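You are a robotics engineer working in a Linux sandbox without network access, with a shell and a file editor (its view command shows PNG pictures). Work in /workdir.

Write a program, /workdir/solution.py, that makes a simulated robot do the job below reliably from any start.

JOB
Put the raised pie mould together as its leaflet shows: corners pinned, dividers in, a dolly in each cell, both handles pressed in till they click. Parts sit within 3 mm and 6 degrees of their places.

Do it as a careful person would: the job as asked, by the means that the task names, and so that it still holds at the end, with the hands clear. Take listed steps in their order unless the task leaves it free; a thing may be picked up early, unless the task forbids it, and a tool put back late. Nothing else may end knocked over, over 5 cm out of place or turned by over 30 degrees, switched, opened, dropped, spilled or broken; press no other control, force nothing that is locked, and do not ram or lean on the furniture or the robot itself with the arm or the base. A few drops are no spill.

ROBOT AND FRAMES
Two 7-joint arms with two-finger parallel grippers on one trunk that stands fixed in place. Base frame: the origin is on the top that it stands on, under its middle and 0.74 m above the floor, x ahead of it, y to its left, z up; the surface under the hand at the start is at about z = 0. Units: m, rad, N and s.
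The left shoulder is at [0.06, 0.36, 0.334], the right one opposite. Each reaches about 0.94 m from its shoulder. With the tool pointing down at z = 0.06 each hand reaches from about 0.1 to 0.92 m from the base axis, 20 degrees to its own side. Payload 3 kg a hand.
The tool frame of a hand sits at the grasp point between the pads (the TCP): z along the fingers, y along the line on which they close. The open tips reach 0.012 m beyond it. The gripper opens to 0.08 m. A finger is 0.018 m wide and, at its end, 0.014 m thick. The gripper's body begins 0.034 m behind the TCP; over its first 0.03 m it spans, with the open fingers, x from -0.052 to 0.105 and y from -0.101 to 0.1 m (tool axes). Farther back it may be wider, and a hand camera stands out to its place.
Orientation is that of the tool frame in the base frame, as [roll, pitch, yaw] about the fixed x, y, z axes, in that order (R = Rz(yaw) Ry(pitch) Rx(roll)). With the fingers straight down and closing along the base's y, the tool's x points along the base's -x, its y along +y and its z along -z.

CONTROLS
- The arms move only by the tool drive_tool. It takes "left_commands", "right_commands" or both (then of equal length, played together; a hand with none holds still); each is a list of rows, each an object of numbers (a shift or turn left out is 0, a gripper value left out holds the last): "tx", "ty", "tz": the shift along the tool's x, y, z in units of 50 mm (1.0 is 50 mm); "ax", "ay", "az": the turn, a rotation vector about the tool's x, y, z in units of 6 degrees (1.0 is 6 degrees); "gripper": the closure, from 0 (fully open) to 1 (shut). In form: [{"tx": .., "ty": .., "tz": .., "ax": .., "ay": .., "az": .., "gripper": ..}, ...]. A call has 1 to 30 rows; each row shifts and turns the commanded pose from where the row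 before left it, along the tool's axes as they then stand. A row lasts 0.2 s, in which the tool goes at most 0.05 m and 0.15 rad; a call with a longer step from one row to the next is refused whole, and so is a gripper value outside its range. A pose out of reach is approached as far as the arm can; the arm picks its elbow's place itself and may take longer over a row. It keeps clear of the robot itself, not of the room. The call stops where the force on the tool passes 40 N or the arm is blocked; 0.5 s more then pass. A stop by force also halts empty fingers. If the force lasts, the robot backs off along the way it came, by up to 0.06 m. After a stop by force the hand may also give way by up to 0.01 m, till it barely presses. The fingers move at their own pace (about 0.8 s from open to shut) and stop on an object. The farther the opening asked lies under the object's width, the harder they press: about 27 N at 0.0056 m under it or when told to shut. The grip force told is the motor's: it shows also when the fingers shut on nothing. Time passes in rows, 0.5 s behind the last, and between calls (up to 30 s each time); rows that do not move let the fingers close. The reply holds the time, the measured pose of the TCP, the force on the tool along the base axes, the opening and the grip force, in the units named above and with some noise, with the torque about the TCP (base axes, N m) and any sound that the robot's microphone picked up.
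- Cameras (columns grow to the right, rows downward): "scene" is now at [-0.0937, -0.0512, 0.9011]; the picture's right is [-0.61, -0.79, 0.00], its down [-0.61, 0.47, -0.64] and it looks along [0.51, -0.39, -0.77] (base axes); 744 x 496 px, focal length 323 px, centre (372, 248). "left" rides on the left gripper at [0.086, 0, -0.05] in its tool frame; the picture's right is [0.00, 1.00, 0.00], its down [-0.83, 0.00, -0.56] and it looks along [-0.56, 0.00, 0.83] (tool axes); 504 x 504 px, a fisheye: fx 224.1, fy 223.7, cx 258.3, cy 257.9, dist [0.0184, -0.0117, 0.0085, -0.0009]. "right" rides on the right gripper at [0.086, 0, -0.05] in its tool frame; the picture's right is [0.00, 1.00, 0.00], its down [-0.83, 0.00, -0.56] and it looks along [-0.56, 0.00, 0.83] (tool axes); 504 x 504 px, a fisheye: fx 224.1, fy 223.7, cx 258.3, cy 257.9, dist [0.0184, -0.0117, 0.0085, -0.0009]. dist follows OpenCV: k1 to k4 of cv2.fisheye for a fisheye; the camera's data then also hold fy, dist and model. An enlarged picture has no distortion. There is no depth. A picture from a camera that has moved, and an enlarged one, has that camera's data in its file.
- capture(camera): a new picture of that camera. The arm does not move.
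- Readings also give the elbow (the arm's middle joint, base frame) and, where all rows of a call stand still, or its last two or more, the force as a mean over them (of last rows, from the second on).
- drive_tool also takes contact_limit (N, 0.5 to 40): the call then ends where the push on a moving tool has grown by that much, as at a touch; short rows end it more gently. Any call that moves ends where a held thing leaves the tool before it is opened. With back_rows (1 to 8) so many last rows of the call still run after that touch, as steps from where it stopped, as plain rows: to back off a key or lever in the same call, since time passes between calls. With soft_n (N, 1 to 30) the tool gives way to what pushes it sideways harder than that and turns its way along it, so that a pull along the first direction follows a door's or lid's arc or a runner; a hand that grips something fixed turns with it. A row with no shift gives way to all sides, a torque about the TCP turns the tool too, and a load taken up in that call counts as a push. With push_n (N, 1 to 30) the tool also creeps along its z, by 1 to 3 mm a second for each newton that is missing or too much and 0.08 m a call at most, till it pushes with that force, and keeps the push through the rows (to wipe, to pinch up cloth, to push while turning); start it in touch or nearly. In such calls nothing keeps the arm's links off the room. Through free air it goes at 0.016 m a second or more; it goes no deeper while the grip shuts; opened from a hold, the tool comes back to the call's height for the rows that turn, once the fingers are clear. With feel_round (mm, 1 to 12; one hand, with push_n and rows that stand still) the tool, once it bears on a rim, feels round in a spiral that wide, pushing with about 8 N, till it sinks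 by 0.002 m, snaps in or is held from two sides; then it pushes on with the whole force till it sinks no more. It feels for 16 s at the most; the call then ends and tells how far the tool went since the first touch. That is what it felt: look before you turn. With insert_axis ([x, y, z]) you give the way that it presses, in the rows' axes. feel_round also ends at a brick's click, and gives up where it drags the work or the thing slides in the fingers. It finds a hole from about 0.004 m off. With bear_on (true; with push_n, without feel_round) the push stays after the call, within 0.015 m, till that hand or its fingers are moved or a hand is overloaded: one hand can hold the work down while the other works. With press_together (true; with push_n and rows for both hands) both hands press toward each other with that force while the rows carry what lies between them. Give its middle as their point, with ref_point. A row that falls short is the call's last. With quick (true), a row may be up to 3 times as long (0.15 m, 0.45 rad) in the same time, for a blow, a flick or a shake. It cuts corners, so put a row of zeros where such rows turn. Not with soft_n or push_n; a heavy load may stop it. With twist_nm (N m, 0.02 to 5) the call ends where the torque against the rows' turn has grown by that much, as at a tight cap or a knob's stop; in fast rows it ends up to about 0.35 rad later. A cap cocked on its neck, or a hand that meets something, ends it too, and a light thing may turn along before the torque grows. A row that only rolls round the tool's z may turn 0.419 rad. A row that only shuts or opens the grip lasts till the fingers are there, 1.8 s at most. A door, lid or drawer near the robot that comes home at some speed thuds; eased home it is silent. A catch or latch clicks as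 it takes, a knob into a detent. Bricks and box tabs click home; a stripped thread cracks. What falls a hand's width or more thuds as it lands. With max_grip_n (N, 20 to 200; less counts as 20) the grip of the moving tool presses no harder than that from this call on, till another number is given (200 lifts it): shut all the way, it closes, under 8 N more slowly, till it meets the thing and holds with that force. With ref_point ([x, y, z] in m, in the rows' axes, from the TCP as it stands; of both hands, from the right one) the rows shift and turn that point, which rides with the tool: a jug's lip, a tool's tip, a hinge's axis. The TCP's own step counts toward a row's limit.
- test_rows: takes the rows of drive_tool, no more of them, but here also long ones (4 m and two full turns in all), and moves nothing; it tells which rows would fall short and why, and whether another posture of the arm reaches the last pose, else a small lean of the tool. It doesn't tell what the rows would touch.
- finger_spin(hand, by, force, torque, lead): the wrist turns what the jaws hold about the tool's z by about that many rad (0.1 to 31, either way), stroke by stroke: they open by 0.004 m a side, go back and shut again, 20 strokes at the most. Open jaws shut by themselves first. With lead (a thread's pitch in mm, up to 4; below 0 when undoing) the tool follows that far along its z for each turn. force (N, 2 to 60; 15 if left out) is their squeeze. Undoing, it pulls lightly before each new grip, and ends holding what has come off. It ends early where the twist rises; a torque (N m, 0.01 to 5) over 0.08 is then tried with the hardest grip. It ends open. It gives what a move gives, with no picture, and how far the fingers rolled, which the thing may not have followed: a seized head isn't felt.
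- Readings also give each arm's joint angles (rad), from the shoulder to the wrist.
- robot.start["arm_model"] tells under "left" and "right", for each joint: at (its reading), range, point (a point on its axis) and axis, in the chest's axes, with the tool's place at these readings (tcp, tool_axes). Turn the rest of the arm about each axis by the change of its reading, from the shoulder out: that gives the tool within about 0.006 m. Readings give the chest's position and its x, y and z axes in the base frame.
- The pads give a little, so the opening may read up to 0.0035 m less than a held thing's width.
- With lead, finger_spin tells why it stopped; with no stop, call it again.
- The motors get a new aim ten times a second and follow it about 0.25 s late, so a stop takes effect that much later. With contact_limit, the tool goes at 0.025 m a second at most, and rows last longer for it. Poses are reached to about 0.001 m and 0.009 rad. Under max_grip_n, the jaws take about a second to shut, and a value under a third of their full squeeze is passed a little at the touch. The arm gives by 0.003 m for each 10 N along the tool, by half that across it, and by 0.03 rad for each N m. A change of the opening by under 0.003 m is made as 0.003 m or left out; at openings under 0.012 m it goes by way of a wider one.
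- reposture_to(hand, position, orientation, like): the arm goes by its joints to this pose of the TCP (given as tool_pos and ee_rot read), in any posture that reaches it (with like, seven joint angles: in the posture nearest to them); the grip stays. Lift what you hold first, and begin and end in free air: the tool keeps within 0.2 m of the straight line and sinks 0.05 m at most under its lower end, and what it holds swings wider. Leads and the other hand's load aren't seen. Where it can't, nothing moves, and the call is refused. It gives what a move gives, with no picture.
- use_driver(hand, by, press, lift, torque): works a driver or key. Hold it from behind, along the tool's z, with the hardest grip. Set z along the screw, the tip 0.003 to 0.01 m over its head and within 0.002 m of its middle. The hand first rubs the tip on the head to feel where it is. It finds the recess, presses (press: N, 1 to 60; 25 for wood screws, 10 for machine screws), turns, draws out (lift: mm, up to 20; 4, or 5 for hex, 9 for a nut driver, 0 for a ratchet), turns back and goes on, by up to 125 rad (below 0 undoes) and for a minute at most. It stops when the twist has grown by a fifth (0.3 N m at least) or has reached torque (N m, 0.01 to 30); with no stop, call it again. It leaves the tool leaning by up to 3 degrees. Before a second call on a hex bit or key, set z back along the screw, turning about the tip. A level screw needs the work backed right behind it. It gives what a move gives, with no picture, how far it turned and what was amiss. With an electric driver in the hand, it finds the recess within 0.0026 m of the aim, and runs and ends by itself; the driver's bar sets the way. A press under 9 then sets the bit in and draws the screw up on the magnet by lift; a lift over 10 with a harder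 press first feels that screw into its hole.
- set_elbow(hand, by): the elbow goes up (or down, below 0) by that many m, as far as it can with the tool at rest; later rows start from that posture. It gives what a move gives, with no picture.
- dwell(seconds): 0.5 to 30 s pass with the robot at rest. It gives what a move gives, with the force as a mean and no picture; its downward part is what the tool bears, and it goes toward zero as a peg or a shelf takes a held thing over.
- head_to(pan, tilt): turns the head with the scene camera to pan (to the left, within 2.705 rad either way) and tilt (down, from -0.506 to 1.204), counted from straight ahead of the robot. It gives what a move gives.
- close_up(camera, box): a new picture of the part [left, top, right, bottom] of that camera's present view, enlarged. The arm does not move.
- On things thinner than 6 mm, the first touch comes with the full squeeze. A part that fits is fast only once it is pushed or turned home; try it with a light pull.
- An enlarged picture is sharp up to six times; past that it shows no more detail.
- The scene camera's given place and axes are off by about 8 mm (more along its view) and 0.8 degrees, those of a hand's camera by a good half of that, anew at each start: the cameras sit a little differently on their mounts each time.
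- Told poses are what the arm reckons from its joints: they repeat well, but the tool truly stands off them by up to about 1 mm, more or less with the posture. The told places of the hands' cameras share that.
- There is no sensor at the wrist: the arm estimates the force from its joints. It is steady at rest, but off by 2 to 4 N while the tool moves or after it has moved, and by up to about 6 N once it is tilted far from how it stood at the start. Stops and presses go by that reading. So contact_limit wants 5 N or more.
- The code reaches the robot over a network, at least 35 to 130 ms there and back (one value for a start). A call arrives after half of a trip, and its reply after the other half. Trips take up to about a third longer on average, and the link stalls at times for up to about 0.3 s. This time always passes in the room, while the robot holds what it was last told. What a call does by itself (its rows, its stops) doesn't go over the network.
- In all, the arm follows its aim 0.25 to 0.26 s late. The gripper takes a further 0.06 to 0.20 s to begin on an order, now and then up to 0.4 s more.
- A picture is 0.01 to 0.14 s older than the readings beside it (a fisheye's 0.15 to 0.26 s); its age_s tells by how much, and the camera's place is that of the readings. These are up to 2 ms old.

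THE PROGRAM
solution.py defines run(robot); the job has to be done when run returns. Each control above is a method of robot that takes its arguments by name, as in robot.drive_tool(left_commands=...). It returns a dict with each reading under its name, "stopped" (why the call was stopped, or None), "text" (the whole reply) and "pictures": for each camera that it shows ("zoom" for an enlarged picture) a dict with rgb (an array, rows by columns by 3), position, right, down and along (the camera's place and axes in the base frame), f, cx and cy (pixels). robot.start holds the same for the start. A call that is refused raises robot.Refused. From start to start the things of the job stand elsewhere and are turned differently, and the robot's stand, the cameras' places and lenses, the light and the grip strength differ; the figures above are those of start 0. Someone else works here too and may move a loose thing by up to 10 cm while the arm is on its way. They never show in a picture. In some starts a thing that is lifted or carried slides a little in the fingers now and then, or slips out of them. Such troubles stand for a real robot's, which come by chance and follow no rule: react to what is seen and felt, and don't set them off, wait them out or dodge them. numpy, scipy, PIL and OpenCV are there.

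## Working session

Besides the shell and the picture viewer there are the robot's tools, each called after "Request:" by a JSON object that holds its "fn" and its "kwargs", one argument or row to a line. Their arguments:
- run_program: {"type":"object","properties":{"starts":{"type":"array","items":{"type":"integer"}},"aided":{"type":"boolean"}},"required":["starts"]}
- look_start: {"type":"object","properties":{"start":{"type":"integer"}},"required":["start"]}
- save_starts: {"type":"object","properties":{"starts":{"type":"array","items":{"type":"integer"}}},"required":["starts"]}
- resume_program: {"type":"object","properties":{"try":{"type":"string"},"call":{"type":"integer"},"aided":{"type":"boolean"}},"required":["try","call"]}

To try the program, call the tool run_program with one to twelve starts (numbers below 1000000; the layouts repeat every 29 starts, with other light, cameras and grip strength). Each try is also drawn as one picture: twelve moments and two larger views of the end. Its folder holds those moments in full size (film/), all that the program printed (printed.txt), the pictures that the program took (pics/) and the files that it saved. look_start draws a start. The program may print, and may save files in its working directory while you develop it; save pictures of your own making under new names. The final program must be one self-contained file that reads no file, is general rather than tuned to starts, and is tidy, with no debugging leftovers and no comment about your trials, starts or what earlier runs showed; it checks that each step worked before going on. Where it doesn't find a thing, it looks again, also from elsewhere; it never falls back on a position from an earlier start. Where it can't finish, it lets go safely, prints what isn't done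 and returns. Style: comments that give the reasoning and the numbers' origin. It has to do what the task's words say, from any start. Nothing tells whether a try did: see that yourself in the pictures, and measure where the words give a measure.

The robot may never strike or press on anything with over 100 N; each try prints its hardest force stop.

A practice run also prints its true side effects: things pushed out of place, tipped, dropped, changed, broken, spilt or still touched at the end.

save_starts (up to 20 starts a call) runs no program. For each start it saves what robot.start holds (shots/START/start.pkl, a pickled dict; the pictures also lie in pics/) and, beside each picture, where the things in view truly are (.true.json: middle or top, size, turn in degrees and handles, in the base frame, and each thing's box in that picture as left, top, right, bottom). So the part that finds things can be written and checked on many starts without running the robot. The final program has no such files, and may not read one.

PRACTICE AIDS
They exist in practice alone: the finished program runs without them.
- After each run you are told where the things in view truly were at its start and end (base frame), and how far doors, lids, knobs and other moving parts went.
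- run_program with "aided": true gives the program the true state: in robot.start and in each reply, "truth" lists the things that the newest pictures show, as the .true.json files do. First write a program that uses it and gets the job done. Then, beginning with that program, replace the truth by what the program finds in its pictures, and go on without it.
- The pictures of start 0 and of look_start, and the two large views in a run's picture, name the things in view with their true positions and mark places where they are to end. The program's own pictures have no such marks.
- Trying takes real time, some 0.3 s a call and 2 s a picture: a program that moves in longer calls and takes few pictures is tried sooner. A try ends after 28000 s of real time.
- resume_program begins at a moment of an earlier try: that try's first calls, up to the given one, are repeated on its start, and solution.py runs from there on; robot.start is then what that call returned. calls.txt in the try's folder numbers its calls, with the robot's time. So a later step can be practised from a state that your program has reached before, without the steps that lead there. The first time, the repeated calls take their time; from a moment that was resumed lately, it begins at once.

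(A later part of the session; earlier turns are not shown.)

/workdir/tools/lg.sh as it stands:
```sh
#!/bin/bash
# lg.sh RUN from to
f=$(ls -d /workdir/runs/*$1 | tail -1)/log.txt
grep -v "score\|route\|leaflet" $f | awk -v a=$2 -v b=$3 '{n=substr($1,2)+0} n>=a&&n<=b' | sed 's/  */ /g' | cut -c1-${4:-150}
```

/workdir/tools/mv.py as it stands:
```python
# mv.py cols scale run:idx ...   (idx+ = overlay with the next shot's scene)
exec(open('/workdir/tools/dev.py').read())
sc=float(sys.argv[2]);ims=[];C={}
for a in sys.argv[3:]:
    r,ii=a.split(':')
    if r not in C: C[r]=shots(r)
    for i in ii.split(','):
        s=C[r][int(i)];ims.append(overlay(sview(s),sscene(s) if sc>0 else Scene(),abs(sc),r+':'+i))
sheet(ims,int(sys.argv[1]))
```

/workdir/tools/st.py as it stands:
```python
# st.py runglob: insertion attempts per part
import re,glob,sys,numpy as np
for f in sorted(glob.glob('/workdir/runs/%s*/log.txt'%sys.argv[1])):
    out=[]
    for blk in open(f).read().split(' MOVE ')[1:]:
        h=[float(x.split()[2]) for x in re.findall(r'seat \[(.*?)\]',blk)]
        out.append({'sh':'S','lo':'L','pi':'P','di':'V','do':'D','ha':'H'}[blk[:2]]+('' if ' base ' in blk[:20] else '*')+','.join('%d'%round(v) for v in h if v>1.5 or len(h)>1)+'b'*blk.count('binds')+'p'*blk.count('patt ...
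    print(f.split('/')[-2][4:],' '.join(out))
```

Request:
{"fn": "run_program", "kwargs": {
  "starts": [104,107,113,95,100,106,108]
}}

```text
start 104: the program ran to its end; ended at 863 s after 485 calls; force stops 0; side effects: none; picture: runs/019_start104/film.png
truly, at the start (base frame, m): mould base middle [0.294, -0.469, 0.007], turned -172.0 degrees; long mould wall middle [0.31, -0.204, 0.044], turned -94.0 degrees; short mould wall middle [0.254, -0.144, 0.044], turned -94.0 degrees; copper divider middle [0.194, -0.141, 0.048], turned -94.0 degrees; long mould wall middle [0.37, -0.208, 0.044], turned -94.0 degrees; short mould wall middle [0.247, -0.256, 0.044], turned -94.0 degrees; copper divider middle [0.187, -0.252, 0.048], turned -94.0 degrees; corner pin middle [0.412, -0.736, 0.048], turned -77.0 degrees; corner pin middle [0.421, -0.778, 0.048], turned -77.0 degrees; corner pin middle [0.457, -0.725, 0.048], turned -77.0 degrees; corner pin middle [0.466, -0.768, 0.048], turned -77.0 degrees; pie dolly middle [0.146, -0.768, 0.045], turned 165.0 degrees; pie dolly middle [0.131, -0.61, 0.045], turned 151.0 degrees; pie dolly middle [0.293, -0.791, 0.045], turned -38.0 degrees; mould handle middle [0.364, -0.727, 0.043], turned 13.0 degrees; mould handle middle [0.382, -0.807, 0.043], turned 13.0 degrees
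truly, at the end (base frame, m): mould base middle [0.358, -0.451, 0.007], turned -175.0 degrees; long mould wall middle [0.361, -0.482, 0.04], turned -175.0 degrees; short mould wall middle [0.447, -0.442, 0.04], turned 96.0 degrees; copper divider middle [0.386, -0.447, 0.053], turned 95.0 degrees; long mould wall middle [0.355, -0.418, 0.04], turned 5.0 degrees; short mould wall middle [0.268, -0.459, 0.04], turned 95.0 degrees; copper divider middle [0.328, -0.452, 0.053], turned 95.0 degrees; corner pin middle [0.444, -0.411, 0.049], turned -17.0 degrees; corner pin middle [0.265, -0.427, 0.049], turned -154.0 degrees; corner pin middle [0.45, -0.474, 0.049], turned -40.0 degrees; corner pin middle [0.271, -0.491, 0.049], turned -151.0 degrees; pie dolly middle [0.299, -0.457, 0.059], turned 95.0 degrees; pie dolly middle [0.415, -0.446, 0.059], turned -85.0 degrees; pie dolly middle [0.357, -0.451, 0.059], turned -85.0 degrees; mould handle middle [0.478, -0.439, 0.025], turned 6.0 degrees; mould handle middle [0.239, -0.462, 0.025], turned 6.0 degrees
Starting a step again: the short wall does not sit in its place.
Starting a step again: the dolly is not under the fingers.

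start 107: the program ran to its end; ended at 786 s after 439 calls; force stops 0; side effects: none; picture: runs/019_start107/film.png
truly, at the start (base frame, m): mould base middle [0.226, -0.31, 0.007], turned 93.0 degrees; long mould wall middle [0.413, -0.025, 0.044], turned -100.0 degrees; short mould wall middle [0.364, 0.041, 0.044], turned -100.0 degrees; copper divider middle [0.305, 0.051, 0.048], turned -100.0 degrees; long mould wall middle [0.472, -0.036, 0.044], turned -100.0 degrees; short mould wall middle [0.344, -0.07, 0.044], turned -100.0 degrees; copper divider middle [0.285, -0.059, 0.048], turned -100.0 degrees; corner pin middle [0.422, -0.555, 0.048], turned -103.0 degrees; corner pin middle [0.411, -0.597, 0.048], turned -103.0 degrees; corner pin middle [0.467, -0.565, 0.048], turned -103.0 degrees; corner pin middle [0.456, -0.607, 0.048], turned -103.0 degrees; pie dolly middle [0.382, -0.439, 0.045], turned -119.0 degrees; pie dolly middle [0.243, -0.528, 0.045], turned -130.0 degrees; pie dolly middle [0.391, -0.304, 0.045], turned -122.0 degrees; mould handle middle [0.383, -0.526, 0.043], turned -13.0 degrees; mould handle middle [0.364, -0.606, 0.043], turned -13.0 degrees
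truly, at the end (base frame, m): mould base middle [0.295, -0.277, 0.007], turned 93.0 degrees; long mould wall middle [0.327, -0.275, 0.04], turned -87.0 degrees; short mould wall middle [0.291, -0.187, 0.04], turned -177.0 degrees; copper divider middle [0.294, -0.248, 0.053], turned -177.0 degrees; long mould wall middle [0.263, -0.279, 0.04], turned 93.0 degrees; short mould wall middle [0.3, -0.367, 0.04], turned -177.0 degrees; copper divider middle [0.297, -0.305, 0.053], turned -177.0 degrees; corner pin middle [0.322, -0.185, 0.049], turned -130.0 degrees; corner pin middle [0.259, -0.189, 0.049], turned -155.0 degrees; corner pin middle [0.332, -0.365, 0.049], turned -108.0 degrees; corner pin middle [0.268, -0.369, 0.049], turned 137.0 degrees; pie dolly middle [0.297, -0.277, 0.059], turned -87.0 degrees; pie dolly middle [0.299, -0.336, 0.059], turned -177.0 degrees; pie dolly middle [0.293, -0.217, 0.059], turned -87.0 degrees; mould handle middle [0.289, -0.157, 0.025], turned 93.0 degrees; mould handle middle [0.302, -0.396, 0.025], turned -87.0 degrees

start 113: the program ran to its end; ended at 687 s after 427 calls; force stops 0; side effects: none; picture: runs/019_start113/film.png
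truly, at the start (base frame, m): mould base middle [0.363, -0.192, 0.007], turned -79.0 degrees; long mould wall middle [0.355, 0.105, 0.044], turned -85.0 degrees; short mould wall middle [0.29, 0.156, 0.044], turned -85.0 degrees; copper divider middle [0.23, 0.15, 0.048], turned -85.0 degrees; long mould wall middle [0.415, 0.111, 0.044], turned -85.0 degrees; short mould wall middle [0.301, 0.044, 0.044], turned -85.0 degrees; copper divider middle [0.241, 0.039, 0.048], turned -85.0 degrees; corner pin middle [0.352, -0.429, 0.048], turned -108.0 degrees; corner pin middle [0.338, -0.47, 0.048], turned -108.0 degrees; corner pin middle [0.396, -0.443, 0.048], turned -108.0 degrees; corner pin middle [0.382, -0.484, 0.048], turned -108.0 degrees; pie dolly middle [0.163, -0.24, 0.045], turned -85.0 degrees; pie dolly middle [0.215, -0.103, 0.045], turned -59.0 degrees; pie dolly middle [0.164, -0.507, 0.045], turned 86.0 degrees; mould handle middle [0.316, -0.396, 0.043], turned -18.0 degrees; mould handle middle [0.29, -0.474, 0.043], turned -18.0 degrees
truly, at the end (base frame, m): mould base middle [0.363, -0.192, 0.007], turned -79.0 degrees; long mould wall middle [0.331, -0.198, 0.04], turned 101.0 degrees; short mould wall middle [0.346, -0.104, 0.04], turned -169.0 degrees; copper divider middle [0.357, -0.164, 0.053], turned 11.0 degrees; long mould wall middle [0.394, -0.186, 0.04], turned -79.0 degrees; short mould wall middle [0.38, -0.281, 0.04], turned -169.0 degrees; copper divider middle [0.369, -0.221, 0.053], turned -169.0 degrees; corner pin middle [0.377, -0.097, 0.049], turned -32.0 degrees; corner pin middle [0.314, -0.11, 0.049], turned -101.0 degrees; corner pin middle [0.411, -0.274, 0.049], turned -124.0 degrees; corner pin middle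 [0.349, -0.287, 0.049], turned -124.0 degrees; pie dolly middle [0.363, -0.193, 0.059], turned -169.0 degrees; pie dolly middle [0.352, -0.134, 0.059], turned 11.0 degrees; pie dolly middle [0.374, -0.25, 0.059], turned 101.0 degrees; mould handle middle [0.34, -0.075, 0.025], turned 101.0 degrees; mould handle middle [0.386, -0.31, 0.025], turned 101.0 degrees

start 95: the program ran to its end; ended at 265 s after 153 calls; force stops 0; side effects: none; picture: runs/019_start95/film.png
truly, at the start (base frame, m): mould base middle [0.277, -0.462, 0.007], turned -5.0 degrees; long mould wall middle [0.286, -0.164, 0.044], turned -77.0 degrees; short mould wall middle [0.215, -0.123, 0.044], turned -77.0 degrees; copper divider middle [0.157, -0.136, 0.048], turned -77.0 degrees; long mould wall middle [0.345, -0.15, 0.044], turned -77.0 degrees; short mould wall middle [0.24, -0.232, 0.044], turned -77.0 degrees; copper divider middle [0.182, -0.245, 0.048], turned -77.0 degrees; corner pin middle [0.424, -0.619, 0.048], turned -78.0 degrees; corner pin middle [0.432, -0.661, 0.048], turned -78.0 degrees; corner pin middle [0.469, -0.608, 0.048], turned -78.0 degrees; corner pin middle [0.477, -0.651, 0.048], turned -78.0 degrees; pie dolly middle [0.447, -0.326, 0.045], turned -96.0 degrees; pie dolly middle [0.187, -0.609, 0.045], turned 44.0 degrees; pie dolly middle [0.298, -0.665, 0.045], turned 15.0 degrees; mould handle middle [0.376, -0.608, 0.043], turned 12.0 degrees; mould handle middle [0.393, -0.689, 0.043], turned 12.0 degrees
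truly, at the end (base frame, m): mould base middle [0.367, -0.469, 0.007], turned -5.0 degrees; long mould wall middle [0.286, -0.164, 0.044], turned -77.0 degrees; short mould wall middle [0.456, -0.477, 0.04], turned 84.0 degrees; copper divider middle [0.157, -0.136, 0.048], turned -77.0 degrees; long mould wall middle [0.422, -0.424, 0.016], turned -127.0 degrees; short mould wall middle [0.277, -0.461, 0.04], turned 85.0 degrees; copper divider middle [0.182, -0.245, 0.048], turned -77.0 degrees; corner pin middle [0.424, -0.619, 0.048], turned -78.0 degrees; corner pin middle [0.432, -0.661, 0.048], turned -78.0 degrees; corner pin middle [0.469, -0.608, 0.048], turned -78.0 degrees; corner pin middle [0.477, -0.651, 0.048], turned -78.0 degrees; pie dolly middle [0.444, -0.32, 0.045], turned -92.0 degrees; pie dolly middle [0.187, -0.609, 0.045], turned 44.0 degrees; pie dolly middle [0.298, -0.665, 0.045], turned 15.0 degrees; mould handle middle [0.376, -0.608, 0.043], turned 12.0 degrees; mould handle middle [0.393, -0.689, 0.043], turned 12.0 degrees
Starting a step again: the arm was stopped on its way.
Starting a step again: the long wall is not to be seen.
Starting a step again: the block is not to be seen.
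Starting a step again: the long wall is not to be seen.
bda: self.move_part(kind))
  File "solution.py", line 1838, in persist
    raise Trouble(trouble)
<run_path>.Trouble: the long wall is not to be seen

start 100: the program ran to its end; ended at 400 s after 187 calls; force stops 0; side effects: none; picture: runs/019_start100/film.png
truly, at the start (base frame, m): mould base middle [0.318, -0.467, 0.007], turned -9.0 degrees; long mould wall middle [0.323, -0.184, 0.044], turned -87.0 degrees; short mould wall middle [0.26, -0.132, 0.044], turned -87.0 degrees; copper divider middle [0.2, -0.135, 0.048], turned -87.0 degrees; long mould wall middle [0.383, -0.181, 0.044], turned -87.0 degrees; short mould wall middle [0.266, -0.244, 0.044], turned -87.0 degrees; copper divider middle [0.206, -0.247, 0.048], turned -87.0 degrees; corner pin middle [0.32, -0.668, 0.048], turned -126.0 degrees; corner pin middle [0.294, -0.702, 0.048], turned -126.0 degrees; corner pin middle [0.358, -0.694, 0.048], turned -126.0 degrees; corner pin middle [0.331, -0.729, 0.048], turned -126.0 degrees; pie dolly middle [0.163, -0.612, 0.045], turned 56.0 degrees; pie dolly middle [0.134, -0.749, 0.045], turned 114.0 degrees; pie dolly middle [0.506, -0.765, 0.045], turned 19.0 degrees; mould handle middle [0.295, -0.626, 0.043], turned -36.0 degrees; mould handle middle [0.247, -0.692, 0.043], turned -36.0 degrees
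truly, at the end (base frame, m): mould base middle [0.313, -0.468, 0.007], turned -10.0 degrees; long mould wall middle [0.323, -0.184, 0.044], turned -87.0 degrees; short mould wall middle [0.402, -0.484, 0.04], turned -99.0 degrees; copper divider middle [0.2, -0.135, 0.048], turned -87.0 degrees; long mould wall middle [0.296, -0.559, 0.008], turned 166.0 degrees; short mould wall middle [0.225, -0.453, 0.04], turned 80.0 degrees; copper divider middle [0.206, -0.247, 0.048], turned -87.0 degrees; corner pin middle [0.32, -0.668, 0.048], turned -126.0 degrees; corner pin middle [0.294, -0.702, 0.048], turned -126.0 degrees; corner pin middle [0.358, -0.694, 0.048], turned -126.0 degrees; corner pin middle [0.331, -0.729, 0.048], turned -126.0 degrees; pie dolly middle [0.163, -0.612, 0.045], turned 56.0 degrees; pie dolly middle [0.134, -0.749, 0.045], turned 114.0 degrees; pie dolly middle [0.506, -0.765, 0.045], turned 19.0 degrees; mould handle middle [0.295, -0.626, 0.043], turned -36.0 degrees; mould handle middle [0.247, -0.692, 0.043], turned -36.0 degrees
Starting a step again: the long wall is not under the fingers.
Starting a step again: the fingers shut to 0.0 mm on the long wall.
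Starting a step again: the fingers shut to 0.0 mm on the long wall.
Starting a step again: the fingers shut to 0.0 mm on the long wall.
^^^^^^^^^^^^^^
  File "solution.py", line 1838, in persist
    raise Trouble(trouble)
<run_path>.Trouble: the fingers shut to 0.0 mm on the long wall

start 106: the program ran to its end; ended at 1154 s after 617 calls; force stops 0; side effects: mould handle on the floor; picture: runs/019_start106/film.png
truly, at the start (base frame, m): mould base middle [0.304, -0.428, 0.007], turned -10.0 degrees; long mould wall middle [0.292, -0.186, 0.044], turned -97.0 degrees; short mould wall middle [0.239, -0.123, 0.044], turned -97.0 degrees; copper divider middle [0.179, -0.116, 0.048], turned -97.0 degrees; long mould wall middle [0.351, -0.194, 0.044], turned -97.0 degrees; short mould wall middle [0.225, -0.234, 0.044], turned -97.0 degrees; copper divider middle [0.166, -0.227, 0.048], turned -97.0 degrees; corner pin middle [0.368, -0.593, 0.048], turned -79.0 degrees; corner pin middle [0.375, -0.636, 0.048], turned -79.0 degrees; corner pin middle [0.414, -0.584, 0.048], turned -79.0 degrees; corner pin middle [0.421, -0.627, 0.048], turned -79.0 degrees; pie dolly middle [0.598, -0.654, 0.045], turned -90.0 degrees; pie dolly middle [0.121, -0.519, 0.045], turned 91.0 degrees; mould handle middle [0.32, -0.582, 0.043], turned 11.0 degrees; mould handle middle [0.336, -0.662, 0.043], turned 11.0 degrees; upper tree biscuit middle [0.475, 0.077, 0.046], turned -90.0 degrees
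truly, at the end (base frame, m): mould base middle [0.336, -0.483, 0.007], turned 9.0 degrees; long mould wall middle [0.341, -0.515, 0.04], turned -171.0 degrees; short mould wall middle [0.425, -0.469, 0.04], turned 100.0 degrees; copper divider middle [0.365, -0.478, 0.053], turned 99.0 degrees; long mould wall middle [0.328, -0.447, 0.048], turned 6.0 degrees; short mould wall middle [0.247, -0.498, 0.04], turned 100.0 degrees; copper divider middle [0.308, -0.487, 0.053], turned 99.0 degrees; corner pin middle [0.418, -0.437, 0.057], turned -46.0 degrees; corner pin middle [0.241, -0.467, 0.057], turned -71.0 degrees; corner pin middle [0.43, -0.501, 0.049], turned -33.0 degrees; corner pin middle [0.252, -0.529, 0.049], turned -104.0 degrees; pie dolly middle [0.336, -0.485, 0.059], turned 99.0 degrees; pie dolly middle [0.277, -0.493, 0.059], turned 99.0 degrees; pie dolly middle [0.394, -0.475, 0.059], turned -171.0 degrees; mould handle middle [0.549, -0.723, -0.732], turned 178.0 degrees; mould handle middle [0.455, -0.465, 0.025], turned 9.0 degrees
Starting a step again: the pin has slipped out of the fingers.
Starting a step again: the pin does not sit in its place.
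Starting a step again: the pin does not sit in its place.
Starting a step again: the pin is not to be seen.
Starting a step again: the dolly has slipped out of the fingers.
Starting a step again: the handle has slipped out of the fingers.
Starting a step again: the handle is not to be seen.
Starting a step again: the block is not to be seen.
Starting a step again: the handle is not to be seen.
lambda: self.move_part(kind))
  File "solution.py", line 1838, in persist
    raise Trouble(trouble)
<run_path>.Trouble: the handle is not to be seen

start 108: the program ran to its end; ended at 737 s after 437 calls; force stops 1, the hardest at 85 N; side effects: none; picture: runs/019_start108/film.png
truly, at the start (base frame, m): mould base middle [0.293, -0.367, 0.007], turned 18.0 degrees; long mould wall middle [0.346, -0.106, 0.044], turned -83.0 degrees; short mould wall middle [0.279, -0.058, 0.044], turned -83.0 degrees; copper divider middle [0.22, -0.066, 0.048], turned -83.0 degrees; long mould wall middle [0.406, -0.098, 0.044], turned -83.0 degrees; short mould wall middle [0.294, -0.169, 0.044], turned -83.0 degrees; copper divider middle [0.235, -0.177, 0.048], turned -83.0 degrees; corner pin middle [0.399, -0.588, 0.048], turned -89.0 degrees; corner pin middle [0.399, -0.631, 0.048], turned -89.0 degrees; corner pin middle [0.445, -0.586, 0.048], turned -89.0 degrees; corner pin middle [0.445, -0.63, 0.048], turned -89.0 degrees; pie dolly middle [0.385, -0.729, 0.045], turned 81.0 degrees; pie dolly middle [0.253, -0.581, 0.045], turned -88.0 degrees; mould handle middle [0.354, -0.569, 0.043], turned 1.0 degrees; mould handle middle [0.356, -0.651, 0.043], turned 1.0 degrees; pin block middle [0.402, -0.609, 0.016], turned -89.0 degrees
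truly, at the end (base frame, m): mould base middle [0.372, -0.421, 0.007], turned 18.0 degrees; long mould wall middle [0.362, -0.39, 0.04], turned 18.0 degrees; short mould wall middle [0.458, -0.393, 0.04], turned 108.0 degrees; copper divider middle [0.4, -0.411, 0.053], turned 108.0 degrees; long mould wall middle [0.382, -0.451, 0.04], turned -162.0 degrees; short mould wall middle [0.287, -0.448, 0.04], turned -72.0 degrees; copper divider middle [0.345, -0.43, 0.053], turned 108.0 degrees; corner pin middle [0.448, -0.363, 0.049], turned -26.0 degrees; corner pin middle [0.277, -0.419, 0.049], turned -95.0 degrees; corner pin middle [0.468, -0.423, 0.049], turned -22.0 degrees; corner pin middle [0.297, -0.479, 0.049], turned -117.0 degrees; pie dolly middle [0.316, -0.439, 0.059], turned 19.0 degrees; pie dolly middle [0.373, -0.421, 0.059], turned 18.0 degrees; pie dolly middle [0.429, -0.402, 0.059], turned 18.0 degrees; mould handle middle [0.486, -0.383, 0.025], turned 18.0 degrees; mould handle middle [0.258, -0.458, 0.025], turned 18.0 degrees
Starting a step again: the arm was stopped on its way.
```

```bash
cd /workdir && python3 tools/st.py 019; grep -h "FEEL" runs/019_*/log.txt | sed 's/  */ /g' | cut -c1-330 | head -8; grep "STOP\|HEARD.*thud\|SLID" runs/019_*/log.txt | sed 's/  */ /g; s/.log.txt//; s/the commanded.*one//; s/runs.019_start//' | cut -c1-170; cat /tmp/p4.txt
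```

```text
start100 S S Lbp!!!!
start104 S S4,3bbp! L2b Lb P9p P8p P9p P11p V V D D! D D Hb H* Hb
start106 S S* S Lb Lbp P! P13,10bbp! P10p P60,12bbp!! V V D D D* D! D Hb H*b H!!!!
start107 S S Lb Lb P9p P9p P11p P9p V V D D D Hb H*b Hb
start108 S S! S Lbp L P8p P10p P10p P9p V V D D D H H
start113 S S L L P9p P9p P9p P9p V V D D D* D H H
start95 S S L!!!!
[24] FEEL time: 178.6 right joints allow a turn about the tool's z of: [3.142, -3.316] the right tool went since the first touch: [-0.0011, -0.0027, -0.0019] [ 6. -0.4 5.9]
[21] FEEL time: 159.3 right joints allow a turn about the tool's z of: [1.92, -3.665] the right tool went since the first touch: [-0.0014, 0.0037, -0.0003] [-5. -5.2 4.2]
[24] FEEL time: 191.9 right joints allow a turn about the tool's z of: [1.92, -3.665] the right tool went since the first touch: [-0.001, 0.003, -0.0007] [-4.9 -6.5 5.3]
[38] FEEL time: 264.7 right joints allow a turn about the tool's z of: [3.142, -3.491] the right tool went since the first touch: [0.0008, 0.0017, -0.0085] stopped in row 2 (right hand): it sank and bears again, or is held from two sides; the commanded pose is now the measured one [ 1.2 -3.1 -2.7]
[44] FEEL time: 318.2 right joints allow a turn about the tool's z of: [2.269, -3.491] the right tool went since the first touch: [-0.0017, 0.0027, -0.0007] [-6.3 -6.1 10.6]
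[106] FEEL time: 750.2 right joints allow a turn about the tool's z of: [2.967, -4.189] the right tool went since the first touch: [0.0023, 0.0001, -0.0072] stopped in row 2 (right hand): it sank and bears again, or is held from two sides; the commanded pose is now the measured one [ 0.1 -2.4 1.6]
[118] FEEL time: 844.5 right joints allow a turn about the tool's z of: [0.175, -0.524] the right tool went since the first touch: [0.0015, 0.0006, -0.0083] heard: snap stopped in row 2 (right hand): it sank and bears again, or is held from two sides; the commanded pose is now the measured one [-2.3 -0.3 -2.3]
[30] FEEL time: 196.2 right joints allow a turn about the tool's z of: [2.967, -3.491] the right tool went since the first touch: [0.0008, 0.0014, -0.0086] stopped in row 2 (right hand): it sank and bears again, or is held from two sides; the commanded pose is now the measured one [1.8 1.2 4.3]
104:[38] STOP stopped in row 2 (right hand): it sank and bears again, or is held from two sides;  [ 1.2 -3.1 -2.7] 0.004
104:[106] STOP stopped in row 2 (right hand): it sank and bears again, or is held from two sides;  [ 0.1 -2.4 1.6] 0.048
104:[118] STOP stopped in row 2 (right hand): it sank and bears again, or is held from two sides;  [-2.3 -0.3 -2.3] 0.0472
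106:[30] STOP stopped in row 2 (right hand): it sank and bears again, or is held from two sides;  [1.8 1.2 4.3] 0.0039
106:[40] HEARD heard: thud 312.6
106:[45] STOP stopped in row 2 (right hand): the held thing left the tool;  [0.1 1.4 2.7] 0.0
106:[74] STOP stopped in row 2 (right hand): it sank and bears again, or is held from two sides;  [-0.4 3.6 2.1] 0.0132
106:[119] STOP stopped in row 5 (right hand): the held thing left the tool;  [-0.6 0.6 -2.1] 0.0
106:[134] STOP stopped in row 2 (right hand): it sank and bears again, or is held from two sides;  [0.3 1. 5.2] 0.048
106:[143] HEARD heard: thud 1061.2
106:[143] STOP stopped in row 6 (right hand): the held thing left the tool;  [ 0.3 0.8 -0.3] 0.018
106:[143] HEARD heard: thud 1062.0
106:[143] HEARD heard: thud 1065.1
107:[23] STOP stopped in row 2 (right hand): it sank and bears again, or is held from two sides;  [-0.8 1. -0.9] 0.0041
107:[32] STOP stopped in row 2 (right hand): it sank and bears again, or is held from two sides;  [ 0. 0.3 -1.5] 0.0041
107:[88] STOP stopped in row 2 (right hand): it sank and bears again, or is held from two sides;  [-0.3 1.3 -0.5] 0.0481
107:[94] STOP stopped in row 2 (right hand): it sank and bears again, or is held from two sides;  [-0.3 -0.2 -0.2] 0.0159
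107:[100] STOP stopped in row 2 (right hand): it sank and bears again, or is held from two sides;  [ 1. -0.5 2. ] 0.0481
108:[15] STOP stopped (right hand): the force on the tool passed its limit at 85 N (the readings are from after the stop); the commanded pose is now the measured on [9. 6
108:[20] SLID 1
108:[29] HEARD heard: thud 219.9
95:[24] STOP stopped (right hand): the held thing left the tool;  [1. 0.3 1.4] 0.0
 0  | 2 3 | 1 2 | 1 1 1 2 | 2 R5 2 | 4 2 2 | 3 3 95s
 1  | 1 1 | 1 3 | 1 1 2 3 | 3 2 | 4 7 4 | 4 5 87s
 2  | 1 2 | 1 3 | 1 2 3 3 | 2 4 | 5 3 6 | 3 R2 3 100s
 3  | 1 2 | 1 3 | 1 1 2 3 | 1 1 | 3 2 10 | 3 R4 6 60s
 4  | 1 2 | 1 2 | 1 1 1 2 | 1 3 | 2 4 4 | 4 3 72s
 5  | 1 1 | 1 4 | 2 1 3 3 | 1 1 | 2 5 6 | 3 R5 5 73s
 6  | 1 0 | 0 2 | 1 1 1 2 | 1 0 | 3 4 | 3 R4 4 46s
 7  | 2 2 | 3 8 | 2 3 3 4 | 2 2 | 3 6 R6 4 | 3 5 141s
 8  | 2 T[90.  0.]-0.00(1) 6 | 1 3 | 1 1 3 3 | 3 8 | 1 2 2 | 3 R1 10 90s
 9  | 2 T[-45.   0.]-0.00(1) 10 | 2 T[ -30. -150.]-0.00(2) 1 | 1 1 3 3 | 1 2 | 4 2 4 | 4 R2 9 124s
10  | 1 2 | 2 3 | 1 2 2 3 | 1 2 | 4 2 6 | 3 6 69s
11  | 1 T[75. -0.]-0.00(0) 3 | 1 1 | 1 1 3 3 | 1 2 | 2 1 4 | 4 R4 9 87s
12  | 2 5 | 2 T[-0. -0.]0.45(0) 2 | 1 1 2 3 | 2 5 | 3 1 2 | 3 R5 6 101s
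13  | 2 9 | 1 T[ 15. -60.]0.00(2) 3 | 1 1 3 3 | 2 6 | 2 1 3 | 3 R1 10 91s
14  | 1 T[-75.   0.]0.00(0) 3 | 1 1 | 1 1 3 3 | 1 2 | 3 4 5 | 3 9 63s
15  | 1 2 | 1 3 | 1 2 2 3 | 1 1 | 4 2 10 | 3 R5 6 46s
16  | 2 5 | 2 4 | 1 1 1 2 | 2 7 | 5 3 2 | 3 4 55s
17  | 2 T[-75.   0.]0.00(0) 5 | 2 2 | 1 1 2 3 | 2 6 | 2 2 2 | 3 R2 8 97s
18  | 1 T[-15.   0.]0.00(0) 3 | 2 2 | 1 1 3 3 | 1 4 | 2 7 2 | 4 R2 8 80s
19  | 2 R4 11 | 2 T[ 45. -30.]-0.00(2) 2 | 1 1 3 3 | 2 6 | 4 3 | 4 10 75s
```

```bash
cd /workdir && tools/lg.sh 019_start100 19 26 120 | grep -v FEEL; tools/lg.sh 019_start95 20 24 200 | grep -v "fit"; tools/lg.sh 019_start108 13 15 220| grep -v fit; tools/lg.sh 019_start106 36 46 100 | grep -v "fit\|FEEL\|miss"; grep -h "FEEL" runs/019_*/log.txt | grep -v sank | sed 's/.*touch//' 
```

```text
[19] fit short wall [ 0.2 0.3 -0. 4. -2.2 0.6] sup 0.56 0.57 n 395
[19] MOVE long wall base [ 0. -0.032] cost 1.4 lean 0.20 [ 1.1 -0.3 -0.5 2.7 -0.4 0.8 -0.7] [ 1.6 1.1 -1.9 2.8 0.9 1.3 -
[20] fit rack [ 0.1 1. -0.3 -2.3 -3.6 -5.2] sup 0.70 0.70 n 1513
[21] fit long wall [-0.3 -0.5 -0.3 1. -0.3 4.3] sup 0.63 0.64 n 356
[21] miss [-0. 0.6 -0.2] lag [-0.2 -0.2] [1. 1. 2.] [-1.1 -1. 0.2]
[21] gap 0.0041 [-0.9 -0.9 0.5]
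[21] refused it found no way there; nothing [ 1.037 -0.281 -0.499 2.723 -0.429 0.815 -0.744] [ 1.3 0.234 -2.021 2.057 -0
[21] refused it found no way there; nothing [ 1.084 -0.019 -1.176 2.389 -0.332 1.038 -0.901] [ 1.3 0.234 -2.021 2.057 -0
[22] fit long wall held [ 0.1 0.2 -0.4 -1.9 -5.9 -4.7] sup 0.79 0.80 n 379
[22] fit long wall held [ 0. 0.2 -0.6 -1.8 -4.1 -4.6] sup 0.78 0.78 n 379
[22] fit long wall held [ 0.1 0.2 -0.1 -4. -9.5 -4.7] sup 0.79 0.79 n 380
[23] fit base [-0.8 -0.7 -0.1 -0.3 0.7 -6.4] sup 0.81 0.81 n 628
[24] fit long wall held [ 0.2 0.2 0.1 -1.3 -9. -3.4] sup 0.77 0.78 n 376
[24] fit long wall held [ 0.4 0.2 1.4 -0.4 -21.3 -3.3] sup 0.77 0.78 n 380
[24] fit long wall held [ 0.4 0.2 1.4 -0.8 -22.7 -3.2] sup 0.77 0.79 n 377
[24] fit base alone [ 0. 0. 0.1 0.2 -0.7 1. ] sup 0.65 0.65 n 854
[24] miss [-0.5 -0.8 0.3] lag [ 0.6 -0.1] [ 2. -1. 3.] [-1.3 -0.7 -0.6]
[24] miss [-0.4 0.5 0.6] lag [-0.2 -0.8] [ 2. -1. 3.] [-0.5 -0.7 -1.4]
[24] miss [-0.1 -0.6 0.7] lag [-0.4 0. ] [ 2. -1. 3.] [-1.1 -1.5 -0.7]
[24] binds [-1.181 -0.466 4.888] [ 0.8 -0.1 -0.5]
[24] seat [ 0.528 2.797 -1.811] [ 6. -0.4 5.9]
[24] eased [ 0.528 2.797 -1.811] [ 5.2 -0.5 5.1]
[25] fit long wall [ 0.9 2.8 0.7 1.5 -0. -7.4] sup 0.71 0.72 n 485
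[25] patted 0.00015181965306425294 [ 1.1 -4.1 0.2]
[25] tow 8.183281572999746 [ 0.03 -0.06] 0.15
[26] fit base [ -4.3 -1.9 0.1 -0.4 3.9 -12.4] sup 0.63 0.64 n 1098
[21] miss [ 0.2 -0.1 0.2] lag [-0.2 -0.5] [-3. -2. 3.] [1.7 1.9 0. ]
[21] seat [-0.256 -0.162 -0.263] [2.2 0.4 0.7]
[21] eased [-0.156 -0.154 -0.263] [2.2 0.4 0.7]
[22] MOVE long wall base [0. 0.032] cost 0.9 lean 0.20 [ 0.6 -0.3 0.1 2.8 -0.2 0.8 -0.9] [-0.1 -0.3 -0.4 2.8 -0.2 0.9 -0.2] t 152.8
[24] miss [-0.4 0.3 0.8] lag [ 0.3 -0.6] [-1. 1. 1.] [ 1.8 -1.2 2. ]
[24] gap 0.004 [-0.1 -0.8 3.9]
[24] STOP stopped (right hand): the held thing left the tool; the commanded pose is now the measured one [1. 0.3 1.4] 0.0
[24] TROUBLE the arm was stopped on its way
[13] tow 34.11226723592827 None None
[13] MOVE short wall base [0.09 0. ] cost 12.4 lean -0.20 [ 0.8 -0.4 -0.2 2.9 0.1 0.9 -2.7] [-0.7 0.1 0.7 2.9 2.8 -0.4 0.1] t 65.9
[15] miss [-0. -0. -0.2] lag [-0. 0.1] [ 0. -1. 4.] [ 0.5 0.7 -0.2]
[15] gap 0.0475 [ 0.4 0.8 -0.3]
[15] off posture [-1.674 0.844 0.025 0.15 0.577 1.449 0.587]
[15] refused it found no way there; nothing [-1.817 -0.806 -0.358 2.297 2.136 1.192 -1.276] [-0.67 0.13 0.69 2.852 2.785 -0.405 0.06 ]
[15] STOP stopped (right hand): the force on the tool passed its limit at 85 N (the readings are from after the stop); the commanded pose is now the measured on [9. 6.9 0.4] 0.0477
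[15] TROUBLE the arm was stopped on its way
[15] refused it found no way there; nothing [-1.744 -0.744 -0.328 2.33 2.169 1.183 -1.25 ] [-2.233 -1.269 0.15 1.455 2.36 1.04 -2.378]
[15] off posture [ 1.107 0.491 0.571 -0.069 -1.088 -0.855 -0.268]
[36] gap 0.0039 [0.1 0.6 4. ]
[36] refused it found no way there; nothing [-0.524 -0.307 1.119 2.361 -1.991 -0.417 -1.789] [ 0.019
[36] refused it found no way there; nothing [-0.524 -0.307 1.119 2.361 -1.991 -0.417 -1.789] [-0.253
[36] refused it found no way there; nothing [-0.524 -0.307 1.119 2.361 -1.991 -0.417 -1.789] [-0.388
[39] binds [-0.266 0.134 7.849] [ 1.1 0.1 -0.5]
[39] seat [-2.072 -0.867 -1.55 ] [ 6. -2. 4.3]
[39] eased [-2.072 -0.869 -1.55 ] [ 6. -1.8 4.6]
[40] patted -0.0009277454678969371 [-0.1 2.5 0.4]
[40] MOVE pin base [ 0.09 -0.032] cost 0.9 lean 0.20 [-0.3 -0.1 -0.3 2.5 -0. 0.9 0.1] [-0.1 -0.2 -0.
[40] HEARD heard: thud 312.6
[42] gap 0.0135 [-0.2 -0.6 0.6]
[45] STOP stopped in row 2 (right hand): the held thing left the tool; the commanded pose is now the
[45] TROUBLE the pin has slipped out of the fingers
: [-0.0011, -0.0027, -0.0019]    [ 6.  -0.4  5.9]
: [-0.0014, 0.0037, -0.0003]    [-5.  -5.2  4.2]
: [-0.001, 0.003, -0.0007]    [-4.9 -6.5  5.3]
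: [-0.0017, 0.0027, -0.0007]    [-6.3 -6.1 10.6]
: [-0.0028, -0.0011, -0.0009]    [ 6.  -2.   4.3]
: [-0.0009, 0.0004, -0.0022]    [ 6.  -1.4  8.1]
: [0.0025, 0.0006, -0.0044]    [ 3.6  2.4 10.1]
: [-0.0031, -0.0063, -0.0043]    [-0.8  2.7  5.8]
: [-0.0014, 0.0029, -0.0003]    [-3.8 -3.  11.8]
: [-0.0028, -0.0006, -0.0011]    stops so far: 1, the hardest at 85 N [ 5.9 -2.6  4.8]
```

```bash
cd /workdir && tools/lg.sh 019_start106 135 143 120 | grep -v "fit\|FEEL\|miss"; tools/lg.sh 019_start100 26 32 100 | grep -v "FEEL\|miss" | head -20; python3 tools/mv.py 4 0.7 019_start106:38,39,42,44,141,142 019_start100:24,26
```

```text
[135] tow 10.323804171537216 None None
[135] MOVE handle block [ 0.041 -0.047] cost 1.7 lean 0.20 [ 1. 1.1 -1.8 2.7 1.2 1.5 -0.2] [-0.5 -0.2 -0.3 2.8 -0.4 0.4 
[137] gap 0.0159 [0.1 1.5 2.1]
[140] binds [ 0.265 -0.38 5.677] [-0.3 2.4 1.3]
[140] seat [ 3.552 0.269 -0.807] [-3.8 -3. 11.8]
[140] eased [ 3.534 0.172 -0.807] [-5. -0.2 12.3]
[141] MOVE handle base [-0.12 0. ] cost 9.1 lean -0.10 [ 0.4 -0.8 -1.4 2.6 -1. 0.9 -0.3] [-1.2 0.1 0.1 2.8 -2.7 -0.2 1.5
[143] gap 0.0474 [-0.7 0.3 2.7]
[143] HEARD heard: thud 1061.2
[143] STOP stopped in row 6 (right hand): the held thing left the tool; the commanded pose is now the measured one [ 0.3
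[143] TROUBLE the handle has slipped out of the fingers
[143] HEARD heard: thud 1062.0
[143] HEARD heard: thud 1065.1
[26] fit base [ -4.3 -1.9 0.1 -0.4 3.9 -12.4] sup 0.63 0.64 n 1098
[27] fit long wall [ 0.6 1.3 0.2 29.5 -0. -0.3] sup 0.23 0.24 n 472
[27] TROUBLE the long wall is not under the fingers
[30] off posture [ 0.312 0.001 -0.313 -0.001 0.005 0.002 -0.004]
[31] fit base [-2.4 0.1 -0.2 0.3 0.5 -1.9] sup 0.55 0.55 n 819
[31] fit rack [-3.7 0.9 0.3 0.4 0.2 1.8] sup 0.57 0.57 n 776
[31] fit block [-0.6 -0.3 -0.1 -0.1 0.3 2.6] sup 0.65 0.65 n 460
[31] fit dolly [ 0. -0.5 -0.1 0. 0. -2.3] sup 0.66 0.68 n 133
[31] fit dolly [-0.7 -0.6 0.1 0. -0. -3.5] sup 0.72 0.74 n 144
[31] fit dolly [-1.1 -0.8 0. -0. -0.1 11.7] sup 0.68 0.69 n 135
[31] tow 8.183281572999746 [ 0.03 -0.06] 0.14999999999999986
[32] fit base [ 2.4 1. -0. -3. 4.1 0.9] sup 0.68 0.68 n 1154
```

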